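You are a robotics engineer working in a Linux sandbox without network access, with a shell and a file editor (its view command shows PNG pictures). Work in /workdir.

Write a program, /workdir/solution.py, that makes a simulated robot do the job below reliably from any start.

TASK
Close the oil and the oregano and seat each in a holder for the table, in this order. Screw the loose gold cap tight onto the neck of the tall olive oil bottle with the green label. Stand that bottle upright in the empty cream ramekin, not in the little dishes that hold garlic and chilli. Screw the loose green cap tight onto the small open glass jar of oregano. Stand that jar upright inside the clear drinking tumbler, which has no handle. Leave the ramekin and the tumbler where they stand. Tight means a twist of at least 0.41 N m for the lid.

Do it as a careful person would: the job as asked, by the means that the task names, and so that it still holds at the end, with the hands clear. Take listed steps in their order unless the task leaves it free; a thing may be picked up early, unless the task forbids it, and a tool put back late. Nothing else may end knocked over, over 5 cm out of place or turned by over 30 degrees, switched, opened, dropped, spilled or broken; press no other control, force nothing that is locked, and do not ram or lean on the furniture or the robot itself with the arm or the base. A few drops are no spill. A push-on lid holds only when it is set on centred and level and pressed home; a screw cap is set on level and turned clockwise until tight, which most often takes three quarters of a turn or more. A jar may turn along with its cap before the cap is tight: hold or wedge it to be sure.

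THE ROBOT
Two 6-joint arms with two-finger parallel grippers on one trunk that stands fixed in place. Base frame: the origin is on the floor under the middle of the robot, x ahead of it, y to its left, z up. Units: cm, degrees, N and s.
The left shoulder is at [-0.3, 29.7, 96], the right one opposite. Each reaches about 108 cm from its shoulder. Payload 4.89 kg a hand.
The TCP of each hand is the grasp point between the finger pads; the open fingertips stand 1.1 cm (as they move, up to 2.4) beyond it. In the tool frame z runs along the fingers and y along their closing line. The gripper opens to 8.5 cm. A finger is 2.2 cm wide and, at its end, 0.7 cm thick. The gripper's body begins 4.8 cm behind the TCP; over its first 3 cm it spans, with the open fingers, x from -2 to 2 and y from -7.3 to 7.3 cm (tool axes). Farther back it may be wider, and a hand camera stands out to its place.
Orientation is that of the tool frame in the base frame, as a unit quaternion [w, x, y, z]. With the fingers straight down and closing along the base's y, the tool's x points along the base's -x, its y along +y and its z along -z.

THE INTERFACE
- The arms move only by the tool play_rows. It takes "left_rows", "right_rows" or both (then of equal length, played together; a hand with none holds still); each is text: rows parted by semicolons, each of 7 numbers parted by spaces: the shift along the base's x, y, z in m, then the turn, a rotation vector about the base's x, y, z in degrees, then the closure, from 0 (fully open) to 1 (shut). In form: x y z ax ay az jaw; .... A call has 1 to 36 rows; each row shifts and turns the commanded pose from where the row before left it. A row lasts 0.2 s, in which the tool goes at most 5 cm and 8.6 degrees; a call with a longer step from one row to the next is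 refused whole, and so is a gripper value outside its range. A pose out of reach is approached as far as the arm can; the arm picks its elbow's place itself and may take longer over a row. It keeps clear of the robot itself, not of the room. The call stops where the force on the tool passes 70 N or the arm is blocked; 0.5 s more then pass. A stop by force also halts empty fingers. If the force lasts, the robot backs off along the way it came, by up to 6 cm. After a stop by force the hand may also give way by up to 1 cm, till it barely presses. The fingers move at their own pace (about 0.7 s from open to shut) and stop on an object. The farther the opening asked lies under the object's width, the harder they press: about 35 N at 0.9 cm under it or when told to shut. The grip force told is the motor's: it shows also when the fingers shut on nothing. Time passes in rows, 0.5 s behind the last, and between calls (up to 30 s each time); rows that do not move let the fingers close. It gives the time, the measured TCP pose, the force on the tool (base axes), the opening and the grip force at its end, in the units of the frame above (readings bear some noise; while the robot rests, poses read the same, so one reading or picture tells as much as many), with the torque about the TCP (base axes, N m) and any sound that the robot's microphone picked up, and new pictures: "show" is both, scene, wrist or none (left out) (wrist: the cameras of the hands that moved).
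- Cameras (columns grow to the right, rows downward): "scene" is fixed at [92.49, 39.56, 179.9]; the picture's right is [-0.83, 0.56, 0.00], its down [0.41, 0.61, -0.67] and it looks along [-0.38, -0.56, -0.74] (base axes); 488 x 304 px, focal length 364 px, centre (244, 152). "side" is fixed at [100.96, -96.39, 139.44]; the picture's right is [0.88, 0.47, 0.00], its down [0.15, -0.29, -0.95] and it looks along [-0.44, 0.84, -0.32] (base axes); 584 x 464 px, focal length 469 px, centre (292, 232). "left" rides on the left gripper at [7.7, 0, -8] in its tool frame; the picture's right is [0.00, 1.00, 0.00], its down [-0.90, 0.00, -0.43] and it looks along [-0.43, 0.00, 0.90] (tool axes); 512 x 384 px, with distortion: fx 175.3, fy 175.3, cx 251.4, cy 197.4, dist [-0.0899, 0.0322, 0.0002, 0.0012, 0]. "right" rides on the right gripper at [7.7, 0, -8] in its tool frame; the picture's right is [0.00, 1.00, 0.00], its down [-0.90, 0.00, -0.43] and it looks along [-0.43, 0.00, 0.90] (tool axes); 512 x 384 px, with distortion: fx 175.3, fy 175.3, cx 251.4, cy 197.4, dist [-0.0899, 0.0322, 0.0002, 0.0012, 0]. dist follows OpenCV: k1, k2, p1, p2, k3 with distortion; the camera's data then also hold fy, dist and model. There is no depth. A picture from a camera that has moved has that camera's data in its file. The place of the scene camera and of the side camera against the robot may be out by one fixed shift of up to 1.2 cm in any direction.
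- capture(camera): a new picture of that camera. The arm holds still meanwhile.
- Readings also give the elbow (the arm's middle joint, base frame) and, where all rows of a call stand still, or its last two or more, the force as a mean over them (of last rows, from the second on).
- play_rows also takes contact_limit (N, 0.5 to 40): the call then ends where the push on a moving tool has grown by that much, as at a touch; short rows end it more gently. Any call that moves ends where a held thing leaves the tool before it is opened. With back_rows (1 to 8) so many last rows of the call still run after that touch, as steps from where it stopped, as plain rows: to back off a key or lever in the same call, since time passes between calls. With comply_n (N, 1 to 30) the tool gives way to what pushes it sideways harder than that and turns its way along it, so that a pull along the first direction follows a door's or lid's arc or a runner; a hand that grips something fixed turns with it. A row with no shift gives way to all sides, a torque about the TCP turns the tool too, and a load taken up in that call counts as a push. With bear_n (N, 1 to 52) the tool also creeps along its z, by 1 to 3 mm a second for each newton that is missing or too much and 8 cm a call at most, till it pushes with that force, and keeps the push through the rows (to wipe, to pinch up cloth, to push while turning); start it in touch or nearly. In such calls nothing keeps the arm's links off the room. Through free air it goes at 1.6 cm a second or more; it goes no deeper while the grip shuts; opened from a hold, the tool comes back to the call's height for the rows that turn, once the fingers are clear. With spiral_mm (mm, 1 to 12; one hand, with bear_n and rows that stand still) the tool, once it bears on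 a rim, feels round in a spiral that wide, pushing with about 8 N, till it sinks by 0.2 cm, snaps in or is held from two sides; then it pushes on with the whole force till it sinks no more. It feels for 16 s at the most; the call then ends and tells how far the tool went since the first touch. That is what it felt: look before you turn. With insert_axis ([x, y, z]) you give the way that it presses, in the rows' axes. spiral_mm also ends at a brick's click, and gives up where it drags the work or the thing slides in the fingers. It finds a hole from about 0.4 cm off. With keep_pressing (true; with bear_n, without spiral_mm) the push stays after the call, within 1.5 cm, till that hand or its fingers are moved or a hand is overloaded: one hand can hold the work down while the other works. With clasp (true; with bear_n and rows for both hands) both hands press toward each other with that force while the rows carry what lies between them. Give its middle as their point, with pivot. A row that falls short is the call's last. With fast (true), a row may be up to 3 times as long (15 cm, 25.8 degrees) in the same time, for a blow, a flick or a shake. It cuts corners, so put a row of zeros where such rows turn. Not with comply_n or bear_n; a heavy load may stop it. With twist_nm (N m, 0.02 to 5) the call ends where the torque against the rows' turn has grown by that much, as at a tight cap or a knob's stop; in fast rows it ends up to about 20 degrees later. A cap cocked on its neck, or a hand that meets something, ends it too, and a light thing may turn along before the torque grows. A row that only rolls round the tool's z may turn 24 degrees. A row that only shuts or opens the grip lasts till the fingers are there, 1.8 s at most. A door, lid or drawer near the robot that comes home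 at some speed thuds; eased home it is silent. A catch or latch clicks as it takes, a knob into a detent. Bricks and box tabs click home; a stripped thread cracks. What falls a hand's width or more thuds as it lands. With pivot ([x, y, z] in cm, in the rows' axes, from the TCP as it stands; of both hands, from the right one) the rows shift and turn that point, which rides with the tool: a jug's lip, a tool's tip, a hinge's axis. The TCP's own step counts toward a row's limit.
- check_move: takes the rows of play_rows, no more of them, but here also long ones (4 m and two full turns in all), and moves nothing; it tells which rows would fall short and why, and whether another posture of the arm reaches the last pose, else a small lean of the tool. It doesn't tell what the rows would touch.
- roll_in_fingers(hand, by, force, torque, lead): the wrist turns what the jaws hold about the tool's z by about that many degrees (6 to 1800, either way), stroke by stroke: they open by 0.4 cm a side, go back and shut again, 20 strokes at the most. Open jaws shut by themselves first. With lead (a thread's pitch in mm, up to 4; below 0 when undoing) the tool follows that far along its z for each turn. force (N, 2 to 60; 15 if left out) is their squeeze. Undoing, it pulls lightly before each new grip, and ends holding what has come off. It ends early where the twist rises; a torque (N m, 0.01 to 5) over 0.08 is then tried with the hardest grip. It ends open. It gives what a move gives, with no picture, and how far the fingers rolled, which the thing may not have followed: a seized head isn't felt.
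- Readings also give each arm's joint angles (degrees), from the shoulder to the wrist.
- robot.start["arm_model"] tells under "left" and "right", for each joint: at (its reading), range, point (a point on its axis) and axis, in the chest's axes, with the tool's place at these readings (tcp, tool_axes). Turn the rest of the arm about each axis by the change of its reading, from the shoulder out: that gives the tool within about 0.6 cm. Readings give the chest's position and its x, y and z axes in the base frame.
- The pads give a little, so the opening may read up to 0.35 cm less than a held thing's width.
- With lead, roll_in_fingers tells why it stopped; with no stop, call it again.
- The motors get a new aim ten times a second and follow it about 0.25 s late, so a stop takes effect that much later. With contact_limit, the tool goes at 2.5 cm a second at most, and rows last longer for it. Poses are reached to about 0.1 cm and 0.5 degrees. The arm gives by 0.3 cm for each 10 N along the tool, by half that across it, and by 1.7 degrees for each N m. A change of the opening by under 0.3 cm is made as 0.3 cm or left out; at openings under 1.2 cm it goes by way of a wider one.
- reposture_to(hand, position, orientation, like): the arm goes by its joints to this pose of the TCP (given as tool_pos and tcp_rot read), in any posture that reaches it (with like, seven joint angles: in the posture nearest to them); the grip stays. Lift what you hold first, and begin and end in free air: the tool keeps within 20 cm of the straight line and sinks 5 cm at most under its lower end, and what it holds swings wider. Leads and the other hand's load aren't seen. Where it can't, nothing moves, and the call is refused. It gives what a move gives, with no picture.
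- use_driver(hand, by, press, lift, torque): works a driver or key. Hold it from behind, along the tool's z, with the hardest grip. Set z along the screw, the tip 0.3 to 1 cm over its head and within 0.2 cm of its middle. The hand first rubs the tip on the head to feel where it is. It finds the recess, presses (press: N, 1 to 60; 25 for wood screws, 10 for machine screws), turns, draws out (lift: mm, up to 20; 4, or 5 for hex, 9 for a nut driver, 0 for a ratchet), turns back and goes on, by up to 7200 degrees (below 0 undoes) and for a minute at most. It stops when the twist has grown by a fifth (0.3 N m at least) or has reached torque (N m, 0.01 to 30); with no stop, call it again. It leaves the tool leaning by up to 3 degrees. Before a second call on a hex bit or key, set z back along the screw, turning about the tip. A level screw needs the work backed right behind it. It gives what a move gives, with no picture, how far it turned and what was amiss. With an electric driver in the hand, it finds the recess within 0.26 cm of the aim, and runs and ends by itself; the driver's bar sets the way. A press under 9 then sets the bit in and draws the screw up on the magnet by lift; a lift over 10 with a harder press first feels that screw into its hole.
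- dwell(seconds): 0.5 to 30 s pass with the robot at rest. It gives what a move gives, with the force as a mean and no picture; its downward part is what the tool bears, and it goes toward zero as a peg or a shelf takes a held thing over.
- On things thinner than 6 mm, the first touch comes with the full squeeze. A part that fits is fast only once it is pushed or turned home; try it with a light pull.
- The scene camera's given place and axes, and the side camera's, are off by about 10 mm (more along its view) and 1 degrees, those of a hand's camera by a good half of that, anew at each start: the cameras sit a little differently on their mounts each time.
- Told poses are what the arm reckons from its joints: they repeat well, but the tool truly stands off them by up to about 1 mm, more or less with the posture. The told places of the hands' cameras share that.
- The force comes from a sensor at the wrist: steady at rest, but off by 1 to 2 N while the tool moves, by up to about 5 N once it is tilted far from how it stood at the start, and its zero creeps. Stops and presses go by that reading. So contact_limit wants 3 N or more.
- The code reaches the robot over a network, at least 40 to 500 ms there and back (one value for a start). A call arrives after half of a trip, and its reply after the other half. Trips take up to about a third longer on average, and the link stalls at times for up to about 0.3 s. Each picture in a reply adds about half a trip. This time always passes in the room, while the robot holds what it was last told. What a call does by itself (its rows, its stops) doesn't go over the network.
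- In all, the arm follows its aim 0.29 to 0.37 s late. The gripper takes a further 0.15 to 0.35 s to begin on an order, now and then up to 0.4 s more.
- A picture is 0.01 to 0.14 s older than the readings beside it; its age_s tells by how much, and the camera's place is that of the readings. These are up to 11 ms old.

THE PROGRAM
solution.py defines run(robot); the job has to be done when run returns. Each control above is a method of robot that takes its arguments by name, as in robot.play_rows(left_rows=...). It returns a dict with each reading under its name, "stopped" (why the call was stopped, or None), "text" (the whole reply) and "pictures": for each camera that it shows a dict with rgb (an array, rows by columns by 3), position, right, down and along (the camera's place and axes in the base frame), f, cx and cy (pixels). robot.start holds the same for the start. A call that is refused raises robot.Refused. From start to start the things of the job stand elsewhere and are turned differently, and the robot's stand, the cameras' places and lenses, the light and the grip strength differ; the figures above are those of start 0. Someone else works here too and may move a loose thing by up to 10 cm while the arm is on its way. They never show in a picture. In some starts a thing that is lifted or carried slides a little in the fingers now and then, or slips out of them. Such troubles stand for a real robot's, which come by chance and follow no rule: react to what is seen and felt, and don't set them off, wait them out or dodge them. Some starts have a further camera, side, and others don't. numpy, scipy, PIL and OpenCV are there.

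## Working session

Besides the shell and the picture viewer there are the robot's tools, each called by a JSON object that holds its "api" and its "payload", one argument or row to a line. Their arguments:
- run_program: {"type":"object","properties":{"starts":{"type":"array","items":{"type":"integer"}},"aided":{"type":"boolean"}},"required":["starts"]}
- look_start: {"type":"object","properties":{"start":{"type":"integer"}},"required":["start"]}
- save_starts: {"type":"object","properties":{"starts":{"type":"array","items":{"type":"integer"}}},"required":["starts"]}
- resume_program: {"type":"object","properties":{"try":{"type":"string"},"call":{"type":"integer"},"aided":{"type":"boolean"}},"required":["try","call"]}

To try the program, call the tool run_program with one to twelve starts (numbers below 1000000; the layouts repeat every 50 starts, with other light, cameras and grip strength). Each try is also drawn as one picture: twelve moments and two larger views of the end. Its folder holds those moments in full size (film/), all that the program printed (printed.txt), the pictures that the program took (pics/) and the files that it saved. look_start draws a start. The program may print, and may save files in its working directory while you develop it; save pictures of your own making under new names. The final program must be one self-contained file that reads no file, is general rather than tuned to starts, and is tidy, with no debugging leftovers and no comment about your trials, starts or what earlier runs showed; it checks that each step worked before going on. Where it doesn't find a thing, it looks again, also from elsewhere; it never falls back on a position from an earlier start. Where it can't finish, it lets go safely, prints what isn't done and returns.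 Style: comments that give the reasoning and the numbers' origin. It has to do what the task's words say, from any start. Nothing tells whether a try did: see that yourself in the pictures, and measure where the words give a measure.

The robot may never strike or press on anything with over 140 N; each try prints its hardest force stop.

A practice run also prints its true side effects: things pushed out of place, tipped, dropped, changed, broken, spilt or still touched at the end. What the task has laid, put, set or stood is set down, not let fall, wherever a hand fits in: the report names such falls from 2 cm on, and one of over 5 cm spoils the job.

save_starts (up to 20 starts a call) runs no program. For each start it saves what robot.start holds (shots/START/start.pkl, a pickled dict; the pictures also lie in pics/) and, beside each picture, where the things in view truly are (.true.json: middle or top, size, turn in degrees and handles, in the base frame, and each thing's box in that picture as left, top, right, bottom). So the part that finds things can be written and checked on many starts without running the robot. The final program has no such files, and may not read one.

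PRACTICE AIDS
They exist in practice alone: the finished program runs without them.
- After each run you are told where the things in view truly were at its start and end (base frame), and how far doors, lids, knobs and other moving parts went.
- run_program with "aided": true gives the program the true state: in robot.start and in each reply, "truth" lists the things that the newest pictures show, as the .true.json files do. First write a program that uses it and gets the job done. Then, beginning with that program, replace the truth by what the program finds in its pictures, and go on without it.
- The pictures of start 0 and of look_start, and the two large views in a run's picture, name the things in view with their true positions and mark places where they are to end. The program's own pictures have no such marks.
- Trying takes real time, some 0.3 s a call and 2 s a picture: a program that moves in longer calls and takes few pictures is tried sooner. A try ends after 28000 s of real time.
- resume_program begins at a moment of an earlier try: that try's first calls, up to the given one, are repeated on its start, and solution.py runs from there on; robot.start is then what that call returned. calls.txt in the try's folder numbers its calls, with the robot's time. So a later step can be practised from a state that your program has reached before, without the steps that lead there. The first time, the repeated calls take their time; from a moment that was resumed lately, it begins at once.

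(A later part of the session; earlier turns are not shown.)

View /workdir/runs/010_start5/film.png

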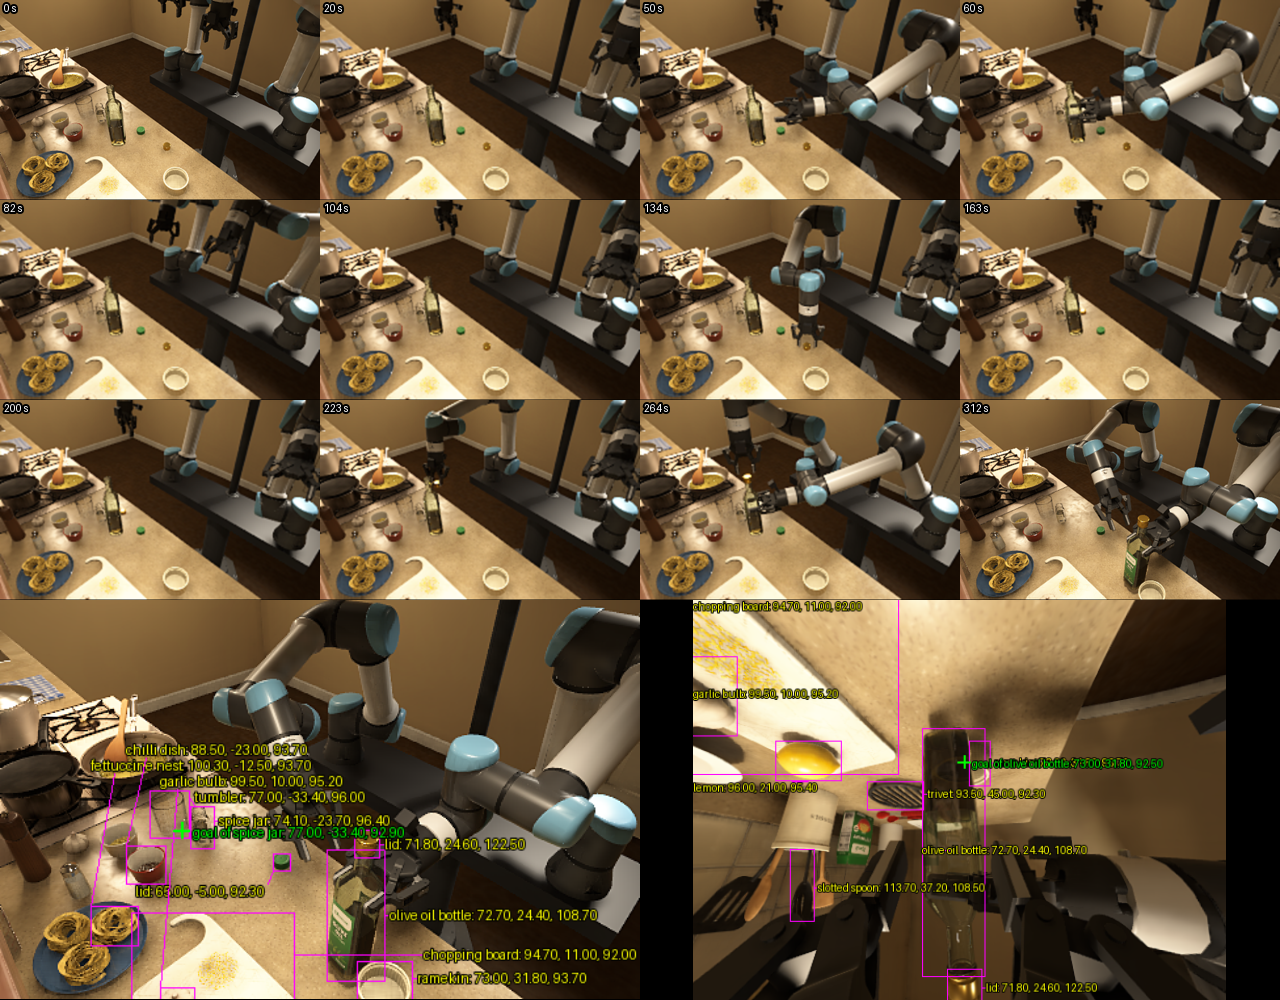

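```bash
cd /workdir; wc -l src/*.py dev/*.py; cat src/p1_head.py src/p2_view.py
```

```text
   116 src/p1_head.py
   179 src/p2_view.py
   171 src/p3_shapes.py
   161 src/p4_arm.py
   264 src/p5_plan.py
   150 src/p6_eyes.py
   331 src/p7_job.py
    48 dev/ba.py
    12 dev/cam.py
    10 dev/e1.py
    20 dev/e2.py
    23 dev/e3.py
    12 dev/e4.py
    28 dev/e5.py
    13 dev/e6.py
    18 dev/elev.py
    64 dev/fake.py
    20 dev/fing.py
    70 dev/harness.py
     4 dev/lay.py
    32 dev/learn.py
    87 dev/lib0.py
    21 dev/off.py
    19 dev/t1.py
    11 dev/t2.py
     8 dev/t3.py
    23 dev/t4.py
    22 dev/t5.py
     3 dev/t6.py
    11 dev/t7.py
  1951 total
"""Cap the oil bottle and the oregano jar, and stand them in the ramekin and the tumbler.

The left hand is the vice: held level, it grips the bottle and then the jar from the side.
The right hand works from above: it fetches the caps, screws them on and carries the jar.
Everything is found with the two hand cameras, whose mounts are calibrated on the spot.
Lengths are in cm and angles in degrees, in the base frame, unless a comment says otherwise.
A pose is a pair: a point and a matrix whose columns are the axes.
"""
import itertools
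import math

import cv2
import numpy as np
from scipy import ndimage
from scipy.optimize import least_squares
from scipy.sparse import csgraph
from scipy.spatial.transform import Rotation

LEFT, RIGHT = "left", "right"
OTHER = {LEFT: RIGHT, RIGHT: LEFT}
UP = np.array([0.0, 0.0, 1.0])
COUNTER = 91.4  # a standard 36-inch worktop
OPEN = 8.5  # the gripper's full opening


class Trouble(Exception):
    """A step did not go as planned."""


# ---------------------------------------------------------------- geometry

def unit(v):
    v = np.asarray(v, float)
    return v / (np.linalg.norm(v, axis=-1, keepdims=True) + 1e-12)


def dist(a, b):
    return float(np.linalg.norm(np.subtract(a, b)))


def heading(yaw):
    return np.array([math.cos(math.radians(yaw)), math.sin(math.radians(yaw)), 0.0])


def bearing(v):
    return math.degrees(math.atan2(v[1], v[0]))


def wrap(angle, period=360.0):
    return (angle + period / 2) % period - period / 2


def above(points, height):
    """The points at this height over the counter that have the x and y of the given ones."""
    flat = np.asarray(points, float)[..., :2]
    return np.concatenate([flat, np.full(flat.shape[:-1] + (1,), COUNTER + height)], -1)


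def ground_grid(x_range, y_range, step):
    """Points on the counter, as a map whose rows run along x and whose columns run along y."""
    return above(np.dstack(np.meshgrid(np.arange(*x_range, step), np.arange(*y_range, step), indexing="ij")), 0)


def turn(rotvec):
    return cv2.Rodrigues(np.radians(np.asarray(rotvec, float)))[0]


def turn_between(frame, goal):
    return np.degrees(cv2.Rodrigues(goal @ frame.T)[0].ravel())


def slant(axes):
    """The angle between a thing's own z and the vertical."""
    return math.degrees(math.acos(min(axes[2, 2], 1.0)))


def righting(axes):
    """The least turn that stands a thing with these axes upright."""
    return turn(unit(np.cross(axes[:, 2], UP)) * slant(axes))


def top_frame(yaw, lean=0.0):
    """Fingers down and leaning toward the heading yaw, the camera behind them."""
    return turn([0, 0, yaw]) @ turn([0, -lean, 0]) @ np.diag([-1.0, 1.0, -1.0])


def side_frame(yaw, dip=0.0):
    """Fingers along the heading yaw and dipping under the level, the camera on top."""
    return top_frame(yaw, 90.0 - dip) @ np.diag([-1.0, -1.0, 1.0])


def shifted(pose, shift):
    return pose[0] + shift, pose[1]


def backed(pose, distance):
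    """The tool's pose drawn back along its fingers."""
    return shifted(pose, -distance * pose[1][:, 2])


def between(start, goal, share):
    return start[0] + (goal[0] - start[0]) * share, turn(turn_between(start[1], goal[1]) * share) @ start[1]


def stepped(poses, step, swing):
    """Poses along the straight ways through the given ones, at most `step` and `swing` apart."""
    path = [poses[0]]
    for start, goal in zip(poses, poses[1:]):
        count = max(dist(start[0], goal[0]) / step, np.linalg.norm(turn_between(start[1], goal[1])) / swing, 1)
        path += [between(start, goal, share) for share in np.linspace(0, 1, math.ceil(count) + 1)[1:]]
    return path


def tip_reach(gap):
    """How far the fingertips stand beyond the TCP: they swing on an arc, from 1.1 to 2.45."""
    return math.sqrt(5.7 ** 2 - (gap / 2 - 0.5) ** 2) - 3.2


# ---------------------------------------------------------------- pictures

def mounted(told, error):
    """A camera's place and axes (rows), given a shift and a turn of its mount in its own axes."""
    place, axes = told
    return place + error[:3] @ axes, turn(error[3:]).T @ axes


class View:
    """A hand camera's picture, with the corrected place of the camera."""

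    def __init__(self, picture, hand, pose, gap, other_arm):
        self.hand, self.pose, self.gap, self.other_arm = hand, pose, gap, other_arm
        self.rgb = np.ascontiguousarray(picture["rgb"], np.uint8)
        self.told = (np.array(picture["position"], float),
                     np.array([picture[k] for k in ("right", "down", "along")], float))
        self.place, self.axes = self.told
        # The told centre counts from the picture's corner, OpenCV from the first pixel's middle.
        self.lens = np.array([[picture["f"], 0, picture["cx"] - 0.5],
                              [0, picture.get("fy", picture["f"]), picture["cy"] - 0.5], [0, 0, 1]])
        self.warp = [float(k) for k in picture.get("dist", np.zeros(5))]

        # On a square-root scale an edge counts nearly alike in the shade and in the glare.
        tone = cv2.GaussianBlur(np.sqrt(self.rgb.astype(np.float32) / 255), (0, 0), 0.6)
        self.grey = tone.mean(2)
        gx = cv2.Scharr(tone, cv2.CV_32F, 1, 0) / 32
        gy = cv2.Scharr(tone, cv2.CV_32F, 0, 1) / 32
        # The gradient with its angle doubled, so that both flanks of a thin line add up.
        self.edges = np.dstack([(gx * gx - gy * gy).mean(2), (2 * gx * gy).mean(2), (gx * gx + gy * gy).mean(2)])
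        self.grain = float(np.percentile(self.edges[:220, :, 2], 40))  # the fingers begin at row 220
        self.set_mount(np.zeros(6))

    def set_mount(self, error):
        self.place, self.axes = mounted(self.told, error)
        self.clear = self._clear_of_robot()
        self._fields = {}

    def project(self, points):
        """Pixels of points; those behind or far beside the camera land off the picture."""
        local = (np.asarray(points, np.float32) - self.place.astype(np.float32)) @ self.axes.T.astype(np.float32)
        depth = np.maximum(local[..., 2], 0.05)
        x, y = local[..., 0] / depth, local[..., 1] / depth
        r2 = np.minimum(x * x + y * y, 6)
        k1, k2, p1, p2, k3 = self.warp
        (fx, _, cx), (_, fy, cy) = self.lens[:2].tolist()
        gain = 1 + r2 * (k1 + r2 * (k2 + r2 * k3))
        u = fx * (x * gain + 2 * p1 * x * y + p2 * (r2 + 2 * x * x)) + cx
        v = fy * (y * gain + 2 * p2 * x * y + p1 * (r2 + 2 * y * y)) + cy
        return np.clip(np.stack([u, v], -1), -2000, 2500)

    @staticmethod
    def sample(image, pixels):
        """Image values at pixels of any shape; zero off the picture."""
        flat = np.asarray(pixels, np.float32).reshape(-1, 2)
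        padded = np.zeros((-(-len(flat) // 512) * 512, 2), np.float32)  # remap takes no long sides
        padded[:len(flat)] = flat
        values = cv2.remap(image, padded.reshape(-1, 512, 2), None, cv2.INTER_LINEAR)
        return values.reshape(len(padded), -1)[:len(flat)].reshape(pixels.shape[:-1] + image.shape[2:])

    def _clear_of_robot(self):
        """1 where the picture shows the room, 0 where it shows the robot."""
        mask = np.ones(self.grey.shape, np.uint8)
        (tcp, frame), half, tip = self.pose, self.gap / 2, tip_reach(self.gap)
        # One side of the gripper, traced in its own pictures, as outlines (y, z) with a
        # half width: pad, linkage, palm.
        parts = [([(half, tip), (half + 0.8, tip), (half + 1.4, tip - 4), (half, tip - 4)], 1.15),
                 ([(half + 0.2, tip - 3.8), (half + 3, tip - 4.2), (half + 3.2, tip - 5), (5.5, -8), (0.8, -6.5)], 2.0),
                 ([(0, -4.6), (3.2, -4.6), (3.2, -8), (0, -8)], 1.6)]
        outlines = [tcp + np.array([(x, side * y, z) for y, z in outline for x in (-width, width)]) @ frame.T
                    for (outline, width), side in itertools.product(parts, (-1, 1))]
        circle = np.array([heading(a)[:2] for a in range(0, 360, 45)])
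        for centre, radius in zip(self.other_arm[:, :3], self.other_arm[:, 3]):
            if (centre - self.place) @ self.axes[2] > radius:
                outlines.append(centre + radius * circle @ unit(np.cross(centre - self.place, self.axes[:2])))
        for outline in outlines:
            cv2.fillConvexPoly(mask, cv2.convexHull(self.project(outline).astype(np.int32)), 0)
        return cv2.erode(mask, np.ones((7, 7), np.uint8), borderValue=0).astype(np.float32)

    def field(self, blur):
        """Per pixel: the edge's doubled direction (length up to 1 for a clean edge) and `clear`."""
        if blur not in self._fields:
            edges = cv2.GaussianBlur(self.edges, (0, 0), blur)
            # Three times the grain's energy halves an edge's vote: specks count for little.
            share = self.clear / (edges[..., 2] + 3 * self.grain + 1e-9)
            self._fields[blur] = np.dstack([edges[..., 0] * share, edges[..., 1] * share, self.clear])
        return self._fields[blur]


class Speckle:
    """What the counter's speckle tells: the cameras' mount errors, and where the counter begins.

    Laid flat on the counter, all pictures must show a patch of it at the same place. The
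    arms' poses are good to 0.1, so the offsets that remain are due to the mounts.
    """

    STEP, PATCH = 0.2, 15  # cm a pixel (about what the cameras resolve); half a patch in pixels

    def __init__(self):
        self.grid = ground_grid((46, 112), (-66, 66), self.STEP)  # all that the hands can reach
        self.error = {LEFT: np.zeros(6), RIGHT: np.zeros(6)}
        self.cameras, self.maps, self.matches = [], [], np.zeros((0, 8))

    def _flatten(self, view):
        """The picture's fine pattern as a map of the counter, and where that map is valid."""
        pixels = view.project(self.grid)
        flat = view.sample(view.grey, pixels)
        band = cv2.GaussianBlur(flat, (0, 0), 0.7) - cv2.GaussianBlur(flat, (0, 0), 2.5)
        band /= np.sqrt(cv2.GaussianBlur(band * band, (0, 0), 4) + 1e-6)
        # Farther than 55 the speckle is too fine for the camera.
        valid = (view.sample(view.clear, pixels) > 0.99) & (np.linalg.norm(self.grid - view.place, axis=2) < 55)
        return band * valid, valid.astype(np.uint8)

    def _add(self, view, search):
        """Match a view with the earlier ones: rows of two views' numbers and their rays."""
        band, valid = self._flatten(view)
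        half, wide, rows = self.PATCH, self.PATCH + search, []
        whole = cv2.erode(valid, np.ones((2 * half + 1,) * 2, np.uint8), borderValue=0)
        for number, earlier, its_whole, place, axes in self.maps:
            for r, c in np.argwhere((whole & its_whole)[wide:-wide:20, wide:-wide:20]) * 20 + wide:
                fit = cv2.matchTemplate(band[r - wide:r + wide + 1, c - wide:c + wide + 1],
                                        earlier[r - half:r + half + 1, c - half:c + half + 1], cv2.TM_CCOEFF_NORMED)
                _, peak, _, (v, u) = cv2.minMaxLoc(fit)
                if peak < 0.3 or not (0 < u < 2 * search and 0 < v < 2 * search):
                    continue
                rivals = fit.copy()
                rivals[max(u - 2, 0):u + 3, max(v - 2, 0):v + 3] = 0
                # A straight edge matches all along itself: only a lone peak counts.
                if rivals.max() < 0.65 * peak:
                    sides = fit[[u - 1, u + 1], v], fit[u, [v - 1, v + 1]]
                    fine = [(b - a) / (2 * (2 * peak - a - b) + 1e-9) for a, b in sides]
                    there = self.grid[r, c] + np.r_[np.add([u, v], fine) - search, 0] * self.STEP
                    rows.append([number, len(self.cameras), *axes @ (self.grid[r, c] - place),
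                                 *view.axes @ (there - view.place)])
        self.matches = np.vstack([self.matches, np.reshape(rows, (-1, 8))])
        # The first dozen views cover the whole counter; the last few overlap most with the next.
        self.maps = self.maps[:12] + self.maps[12:][-3:] + [(len(self.cameras), band, whole, view.place, view.axes)]
        self.cameras.append((view.hand, view.told))

    def _offsets(self, errors):
        """How far apart each matched patch lies in its two pictures, with these mount errors."""
        poses = [mounted(told, errors[:6] if hand == LEFT else errors[6:12]) for hand, told in self.cameras]
        places, axes = (np.array(part) for part in zip(*poses))
        spots = []
        for side in (0, 1):
            index = self.matches[:, side].astype(int)
            rays = np.einsum("nk,nkl->nl", self.matches[:, 2 + 3 * side:5 + 3 * side], axes[index])
            drop = COUNTER + errors[12] - places[index, 2:]
            spots.append(places[index, :2] + rays[:, :2] * drop / rays[:, 2:])
        return (spots[0] - spots[1]).ravel()

    def correct(self, views, search=5, scatter=0.07):
        """Take new views into the calibration, and put their cameras right."""
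        for view in views:
            view.set_mount(self.error[view.hand])
            self._add(view, search)
        if len(self.matches) >= 40:
            # A weak prior holds the mounts near the told ones, and the counter near its height.
            errors = least_squares(lambda e: np.r_[self._offsets(e), 0.1 * e],
                                   np.r_[self.error[LEFT], self.error[RIGHT], 0], loss="cauchy", f_scale=scatter,
                                   ftol=1e-5).x
            self.error = {LEFT: errors[:6], RIGHT: errors[6:12]}
            for view in views:
                view.set_mount(self.error[view.hand])

    def start(self, views):
        """Calibrate from scratch. Raw mounts put a patch up to 3 cm apart, corrected ones under 0.6."""
        for search, scatter in ((16, 0.2), (5, 0.07)):
            self.cameras, self.maps, self.matches = [], [], np.zeros((0, 8))
            self.correct(views, search, scatter)

    def front_edge(self, views):
        """The x from which on the views agree: before it they show the floor, each differently."""
        bands, valid = (np.array(part, np.float32) for part in zip(*map(self._flatten, views)))
        count = valid.sum(0)
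        agreeing = (bands.sum(0) ** 2 - (bands ** 2).sum(0)).sum(1)
        share = ndimage.uniform_filter1d(agreeing / np.maximum((count * (count - 1)).sum(1), 100), 5)
        return float(self.grid[np.argmax(share > 0.5 * share.max()), 0, 0]) + 0.5
```

```bash
cd /workdir; cat src/p3_shapes.py src/p4_arm.py
```

```text
# ---------------------------------------------------------------- outlines

SQUARE, BODY, BODY_CORNER = "square", 6.1, 1.1  # the bottle's body: its width, its corners' radius


class Shape:
    """A thing's outline as a camera would see it, to be scored against the edges in pictures.

    tiers: (radius, top) of the upright cylinders that enclose it.
    rings: (radius, height, part, points), where part is "all" or the half "near" or "far".
    walls: (radius, height, radius, height, points a side).
    A radius of SQUARE stands for the bottle's body.
    """

    def __init__(self, tiers, rings, walls):
        self.tiers, self.rings, self.walls = tiers, rings, walls
        self.radius, self.height = tiers[0][0], tiers[-1][1]
        self.square = any(wall[0] is SQUARE for wall in walls)

    def capped(self, cap, top):
        """This outline with a cap on it, whose top is at the given height."""
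        foot = top - cap.height
        return Shape(self.tiers + [(cap.radius, top)],
                     [ring for ring in self.rings if ring[1] < foot] + [(r, z + foot, *more) for r, z, *more in cap.rings],
                     [wall for wall in self.walls if wall[3] < foot]
                     + [(r0, z0 + foot, r1, z1 + foot, count) for r0, z0, r1, z1, count in cap.walls])

    def outline(self, eye):
        """Points and tangents for cameras at `eye` (n x 3), all in the thing's own axes."""
        toward = np.arctan2(eye[:, 1:2], eye[:, :1])
        away = np.hypot(eye[:, :1], eye[:, 1:2]) + 1e-6
        points, tangents = [], []

        def add(to, *parts):
            to.append(np.stack(np.broadcast_arrays(*parts, toward)[:3], -1))

        for radius, height, part, count in self.rings:
            share = (np.arange(count) + 0.5) / count - 0.5
            if radius is SQUARE:
                # The edges of the two faces that are turned to the camera.
                first = np.floor(toward / (np.pi / 2)) * np.pi / 2
                for face in (first + 0 * share, first + np.pi / 2 + 0 * share):
                    cos, sin, side = np.cos(face), np.sin(face), share * (BODY - 2 * BODY_CORNER)
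                    add(points, BODY / 2 * cos - side * sin, BODY / 2 * sin + side * cos, height)
                    add(tangents, -sin, cos, 0)
            else:
                middle, span = {"all": (0, 2 * np.pi), "near": (0, 2.6), "far": (np.pi, 2.6)}[part]
                angle = toward + middle + span * share
                add(points, radius * np.cos(angle), radius * np.sin(angle), height)
                add(tangents, -np.sin(angle), np.cos(angle), 0)
        for (r0, z0, r1, z1, count), side in itertools.product(self.walls, (-1, 1)):
            share = (np.arange(count) + 0.5) / count
            # The wall shows its edge where the line of sight grazes it.
            angle = toward + side * np.arccos(np.minimum((3.5 if r0 is SQUARE else r0) / away, 1)) + 0 * share
            cos, sin, height = np.cos(angle), np.sin(angle), z0 + (z1 - z0) * share
            if r0 is SQUARE:
                inner = BODY / 2 - BODY_CORNER
                add(points, inner * np.sign(cos) + BODY_CORNER * cos, inner * np.sign(sin) + BODY_CORNER * sin, height)
                add(tangents, 0 * cos, 0, 1)
            else:
                radius, (out, up) = r0 + (r1 - r0) * share, unit([r1 - r0, z1 - z0])
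                add(points, radius * cos, radius * sin, height)
                add(tangents, out * cos, out * sin, up)
        return np.concatenate(points, 1), np.concatenate(tangents, 1)

    def votes(self, view, feet, axes, blur):
        """For each foot and outline point: how well the edge there agrees, and if it is in view."""
        points, tangents = self.outline((view.place - feet) @ axes)
        points = points @ axes.T + feet[:, None]
        pixels = view.project(points)
        du, dv = np.moveaxis(view.project(points + 0.1 * tangents @ axes.T) - pixels, -1, 0)
        field = view.sample(view.field(blur), pixels)
        agree = (field[..., 0] * (dv * dv - du * du) - 2 * field[..., 1] * du * dv) / (du * du + dv * dv + 1e-9)
        return agree, field[..., 2]

    def score(self, views, feet, axes, blur=0.7):
        """The mean agreement: 0 by chance, 1 for a clean outline. Near views count for more."""
        feet = np.reshape(feet, (-1, 3))
        middles = feet + self.height / 2 * axes[:, 2]
        total, weight = np.zeros(len(feet)), np.zeros(len(feet))
        for view in views:
            trust = np.minimum(30 / np.linalg.norm(middles - view.place, axis=1), 1) ** 2
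            inside = np.abs(view.project(middles) - view.lens[:2, 2]).max(1) < 330
            use = np.flatnonzero(inside & (trust > 0.15))
            if len(use):
                agree, seen = self.votes(view, feet[use], axes, blur)
                total[use] += trust[use] * agree.mean(1)
                weight[use] += trust[use] * seen.mean(1)
        # What is barely in view must not win on a few lucky points.
        return total / np.maximum(weight, 0.3 * len(views) ** 0.6)

    def fit(self, views, pose, ways, reach, spin=UP, swing=0.0, pivot=None):
        """Close in on the best pose; returns its score and the pose.

        The thing may shift by `reach` along each of `ways` and turn by `swing` about `spin`,
        through its foot or through `pivot`. Each round searches a finer lattice in sharper edges.
        """
        foot, axes = pose
        pivot = foot if pivot is None else pivot
        lattice = np.array(list(itertools.product(range(-4, 5), repeat=len(ways)))) @ np.array(ways)
        shift, angle, best = np.zeros(3), 0.0, 0.0
        for step, share, blur in ((reach / 4, 1 / 4, 1.4), (max(reach / 12, 0.04), 1 / 10, 0.9), (0.025, 1 / 30, 0.7)):
            shifts = shift + step * lattice
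            angles = angle + share * swing * np.arange(-4, 5) if swing else [angle]
            turns = [turn(spin * a) for a in angles]
            scores = np.array([self.score(views, pivot + t @ (foot - pivot) + shifts, t @ axes, blur) for t in turns])
            # Where the views cannot tell poses apart, the one nearest the expected pose wins.
            odds = scores - 0.02 * (shifts ** 2).sum(1) - 0.02 * np.square(np.divide(angles, 10))[:, None]
            a, s = np.unravel_index(odds.argmax(), odds.shape)
            shift, angle, best = shifts[s], angles[a], float(scores[a, s])
        return best, (pivot + turn(spin * angle) @ (foot - pivot) + shift, turn(spin * angle) @ axes)


# Sizes as measured in close views of the things and between the fingers.
SHAPES = {
    "bottle": Shape([(3.9, 22.0), (1.5, 28.8)], [(SQUARE, 0.2, "near", 5), (1.3, 28.8, "all", 8)],
                    [(SQUARE, 0.5, SQUARE, 18.5, 14), (1.25, 23.5, 1.25, 26.3, 4)]),
    "tumbler": Shape([(4.0, 9.2)], [(3.85, 9.15, "all", 36), (3.45, 0.3, "near", 5)], [(3.45, 0.3, 4.0, 7.5, 6)]),
    "ramekin": Shape([(4.5, 4.6)],
                     [(4.45, 4.55, "far", 10), (4.05, 4.55, "all", 24), (3.7, 0.8, "far", 10), (4.2, 0.1, "near", 8)],
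                     [(4.25, 0.5, 4.4, 4.2, 3)]),
    "green cap": Shape([(1.95, 1.8)], [(1.9, 1.75, "all", 16), (1.95, 0.05, "near", 8)], [(1.95, 0.3, 1.95, 1.5, 2)]),
    "gold cap": Shape([(1.65, 2.0)], [(1.6, 1.95, "all", 16), (1.62, 0.05, "near", 8)], [(1.62, 0.3, 1.62, 1.7, 2)]),
    "jar": Shape([(2.15, 10.0)],
                 [(1.6, 10.0, "far", 8), (1.55, 10.0, "near", 5), (2.1, 0.4, "near", 6), (2.1, 5.6, "near", 3)],
                 [(2.1, 0.3, 2.1, 7.5, 10), (1.8, 8.4, 1.7, 9.8, 2)]),
}
# The necks alone, for setting a cap on to within 0.1.
MOUTHS = {
    "bottle": Shape([(1.5, 28.8)], [(1.3, 28.8, "all", 16)], [(1.25, 23.5, 1.25, 26.3, 4)]),
    "jar": Shape([(1.8, 10.0)], [(1.6, 10.0, "far", 8), (1.55, 10.0, "near", 8)], [(2.1, 5.0, 2.1, 7.5, 3), (1.8, 8.4, 1.7, 9.8, 2)]),
}


def tint(views, middle, radius, around):
    """How a round patch differs from the counter around it: logs of green/red, blue/red and red.

    Glare hides colours in the views from straight above, so the middle one of the views decides.
    """
    ring = np.array([heading(a) for a in range(0, 360, 30)])
    found = []
    for view in views:
        colours = []
        for points in (middle + np.vstack([ring * radius, ring * radius / 2]), above(middle, 0) + ring * around):
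            pixels = view.project(points)
            seen = view.sample(view.clear, pixels) > 0.9
            if seen.mean() > 0.5:
                red, green, blue = np.log(view.sample(view.rgb, pixels)[seen] + 12.0).T
                colours.append(np.median([green - red, blue - red, red], axis=1))
        if len(colours) == 2 and dist(view.place, middle) < 60:
            found.append(colours[0] - colours[1])
    return np.median(found, axis=0) if found else np.zeros(3)


def wrong_colour(name, views, foot):
    """From 0 to 1: how much the colour at this place speaks against the thing.

    Against the beige counter the green cap has a green/red of 0.6 and the gold one a blue/red
    of -0.7. The cream ramekin is bluer than the counter; the dish of garlic is yellower, and
    the dish of chilli much darker.
    """
    if name == "ramekin":
        _, blue, red = tint(views, above(foot, 2.5), 2, 7)
        return float(np.clip(max((0.04 - blue) / 0.12, (-0.15 - red) / 0.2), 0, 1))
    if name.endswith("cap"):
        green, blue, _ = tint(views, above(foot, 1.2), 1.1, 3.4)
        off = (0.3 - green) / 0.3 if name == "green cap" else max((blue + 0.3) / 0.4, (green - 0.1) / 0.2)
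        return float(np.clip(off, 0, 1))
    return 0.0


# ---------------------------------------------------------------- the arms

class Arm:
    """One arm's kinematics, from the model that the robot tells, and its bulk as spheres."""

    JOINTS = [0, 1, 3, 4, 5, 6]  # of the seven readings, the third belongs to no joint
    # Elbow up, with the wrist bent the one way for work from above and the other way for
    # work from the side.
    ABOVE, SIDE = [17, -15, 77, 62, 90, 18], [20, 10, 100, 20, -90, 0]

    def __init__(self, start, hand):
        model = start["arm_model"][hand]
        origin, chest = np.array(start["chest position"]), np.array(start["chest axes"])
        self.zero = np.array(model["at"])[self.JOINTS]
        self.limits = np.array(model["range"], float)[self.JOINTS]
        self.points = origin + np.array(model["point"])[self.JOINTS] @ chest
        self.axes = unit(np.array(model["axis"])[self.JOINTS] @ chest)
        self.tcp = origin + np.array(model["tcp"]) @ chest
        self.frame = Rotation.from_matrix((np.array(model["tool_axes"]) @ chest).T).as_matrix()
        self.posture = self.SIDE if hand == LEFT else self.ABOVE

    def chain(self, joints):
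        """The tool's pose, and a point and the direction of each joint's axis."""
        rotation, shift, points, axes = np.eye(3), np.zeros(3), [], []
        for point, axis, angle in zip(self.points, self.axes, joints - self.zero):
            points.append(rotation @ point + shift)
            axes.append(rotation @ axis)
            joint = turn(axis * angle)
            shift = shift + rotation @ (point - joint @ point)
            rotation = rotation @ joint
        return (rotation @ self.tcp + shift, rotation @ self.frame), np.array(points), np.array(axes)

    def solve(self, pose, near=None):
        """Joint angles for a pose, by damped Newton steps; None where it is out of reach."""
        joints = np.array(self.posture if near is None else near, float)
        for _ in range(25):
            (tcp, frame), points, axes = self.chain(joints)
            # 30 cm weigh as much as a radian.
            miss = np.r_[(pose[0] - tcp) / 30, cv2.Rodrigues(pose[1] @ frame.T)[0].ravel()]
            if np.abs(miss).max() < 2e-3:
                return joints
            jacobian = np.c_[np.cross(axes, tcp - points) / 30, axes].T
            step = jacobian.T @ np.linalg.solve(jacobian @ jacobian.T + 1e-4 * np.eye(6), miss)
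            joints = np.clip(joints + np.degrees(step) * min(1, 0.5 / np.abs(step).max()), *self.limits.T)
        return None

    def easy_yaw(self, point):
        """The heading of the hand at this point that leaves the wrist freest: along the arm."""
        return bearing(point - self.points[0]) + (10 if self.posture is self.SIDE else 0)

    def slack(self, joints):
        """Degrees left to the nearest joint limit, and to the wrist's dead points at 0 and 180."""
        bend = joints[4] * np.sign(self.posture[4])
        return min((joints - self.limits[:, 0]).min(), (self.limits[:, 1] - joints).min(), bend - 8, 172 - bend)

    def spheres(self, joints, gap):
        """Rows of x, y, z and radius. The hand's are traced from the other hand's pictures."""
        (tcp, frame), points, axes = self.chain(joints)
        half, tip = gap / 2, tip_reach(gap)
        finger = [(-0.55, half + 0.4, tip - 0.55, 0.65), (0.55, half + 0.4, tip - 0.55, 0.65),
                  (0, half + 0.6, tip - 2.3, 1.2), (0, half + 1.3, tip - 5.3, 2.2), (0, 3.4, -7, 2.4)]
        hand = np.array(finger + [(x, -y, z, r) for x, y, z, r in finger]
                        + [(0, 0, -7, 2.4), (0, 0, -10.5, 3.8), (-3.5, 0, -10.9, 2.2)]  # palm, cable box
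                        + [(8, 0, -9.6, 3.2), (4.5, 0, -11, 2.5)]  # camera, bracket
                        + [(0, 0, z, 4.3) for z in range(-14, -29, -4)])
        # The upper arm runs beside the forearm, in the plane of the shoulder.
        elbow = points[2] + axes[1] * (axes[1] @ (points[1] - points[2]))
        links = [(points[1], elbow, 6.5, 5), (points[2], points[3], 5.5, 8), (points[3], points[4], 5, 3),
                 (points[4], tcp - 24.2 * frame[:, 2], 4.5, 3)]
        return np.vstack([np.c_[tcp + hand[:, :3] @ frame.T, hand[:, 3]]]
                         + [np.c_[np.linspace(a, b, count), [radius] * count] for a, b, radius, count in links])


class Rig:
    """The robot's controls in terms of poses, and its latest readings."""

    def __init__(self, robot):
        self.robot, self.state = robot, dict(robot.start)
        self.arms = {hand: Arm(robot.start, hand) for hand in (LEFT, RIGHT)}
        self.closure = {LEFT: 0.0, RIGHT: 0.0}

    def call(self, control, **arguments):
        try:
            reply = getattr(self.robot, control)(**arguments)
        except self.robot.Refused as refusal:
            raise Trouble(f"{control} was refused: {refusal}") from refusal
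        self.state.update(reply)
        return reply

    def pose(self, hand):
        w, x, y, z = self.state[hand + "_tcp_rot"]
        return np.array(self.state[hand + "_tool_pos"], float), Rotation.from_quat([x, y, z, w]).as_matrix()

    def joints(self, hand):
        return np.array(self.state[hand + "_joint angles"], float)[Arm.JOINTS]

    def gap(self, hand):
        return float(np.clip(self.state[hand + "_finger_gap"], 0, OPEN))

    def spheres(self, hand):
        return self.arms[hand].spheres(self.joints(hand), self.gap(hand))

    def play(self, paths, **options):
        """Play equally long lists of poses, by hand; returns why it was stopped, or None."""
        rows = {hand: [" ".join(f"{v:.6f}" for v in (*(b[0] - a[0]) / 100, *turn_between(a[1], b[1]), self.closure[hand]))
                       for a, b in zip(path, path[1:])] for hand, path in paths.items()}
        for first in range(0, max(map(len, rows.values())), 36):
            texts = {hand + "_rows": ";".join(rows[hand][first:first + 36]) for hand in rows}
            stopped = self.call("play_rows", **texts, **options)["stopped"]
            if stopped:
                return stopped
        return None

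    def move(self, hand, *poses, step=4.0):
        """Go straight from pose to pose in free air; still rows keep the arm from cutting corners."""
        path = [self.pose(hand)]
        for pose in poses:
            if dist(path[-1][0], pose[0]) > 0.01 or not np.allclose(path[-1][1], pose[1]):
                path += stepped([path[-1], pose], step, 2 * step)[1:] + [pose]
        stopped = self.play({hand: path + path[-1:]})
        if stopped:
            raise Trouble(f"the {hand} hand was stopped: {stopped}")
        if dist(self.pose(hand)[0], poses[-1][0]) > 1.0:
            raise Trouble(f"the {hand} hand fell short")

    def move_both(self, goals):
        """Both hands straight to their goals, in the same rows."""
        rows = max(len(stepped([self.pose(hand), goal], 4.5, 8)) for hand, goal in goals.items())
        paths = {hand: [between(self.pose(hand), goal, min(i / (rows - 1), 1)) for i in range(rows + 2)]
                 for hand, goal in goals.items()}
        stopped = self.play(paths)
        if stopped:
            raise Trouble(f"the hands were stopped: {stopped}")

    def place(self, hand, pose):
        """Go to a pose nearby, and take out what the first move leaves over."""
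        for _ in range(2):
            if dist(self.pose(hand)[0], pose[0]) > 0.06 or np.linalg.norm(turn_between(self.pose(hand)[1], pose[1])) > 0.5:
                self.move(hand, pose, step=1.5)

    def feel(self, hand, pose, limit, step=0.3):
        """Creep toward a pose until the push grows by `limit` N; returns whether it was stopped."""
        return bool(self.play({hand: stepped([self.pose(hand), pose], step, 2)}, contact_limit=limit))

    def set_gap(self, hand, gap):
        """Open or shut the fingers; returns the opening that they come to."""
        self.closure[hand] = float(np.clip(1 - gap / OPEN, 0, 1))
        self.play({hand: [self.pose(hand)] * 4})
        return self.gap(hand)

    def reposture(self, hand, pose, posture):
        joints = self.arms[hand].solve(pose, posture)
        x, y, z, w = Rotation.from_matrix(pose[1]).as_quat().tolist()
        self.call("reposture_to", hand=hand, position=pose[0].tolist(), orientation=[w, x, y, z],
                  like=np.insert(joints, 2, 0).tolist())

    def capture(self, hand):
        picture = self.call("capture", camera=hand)["pictures"][hand]
        return View(picture, hand, self.pose(hand), self.gap(hand), self.spheres(OTHER[hand]))
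```

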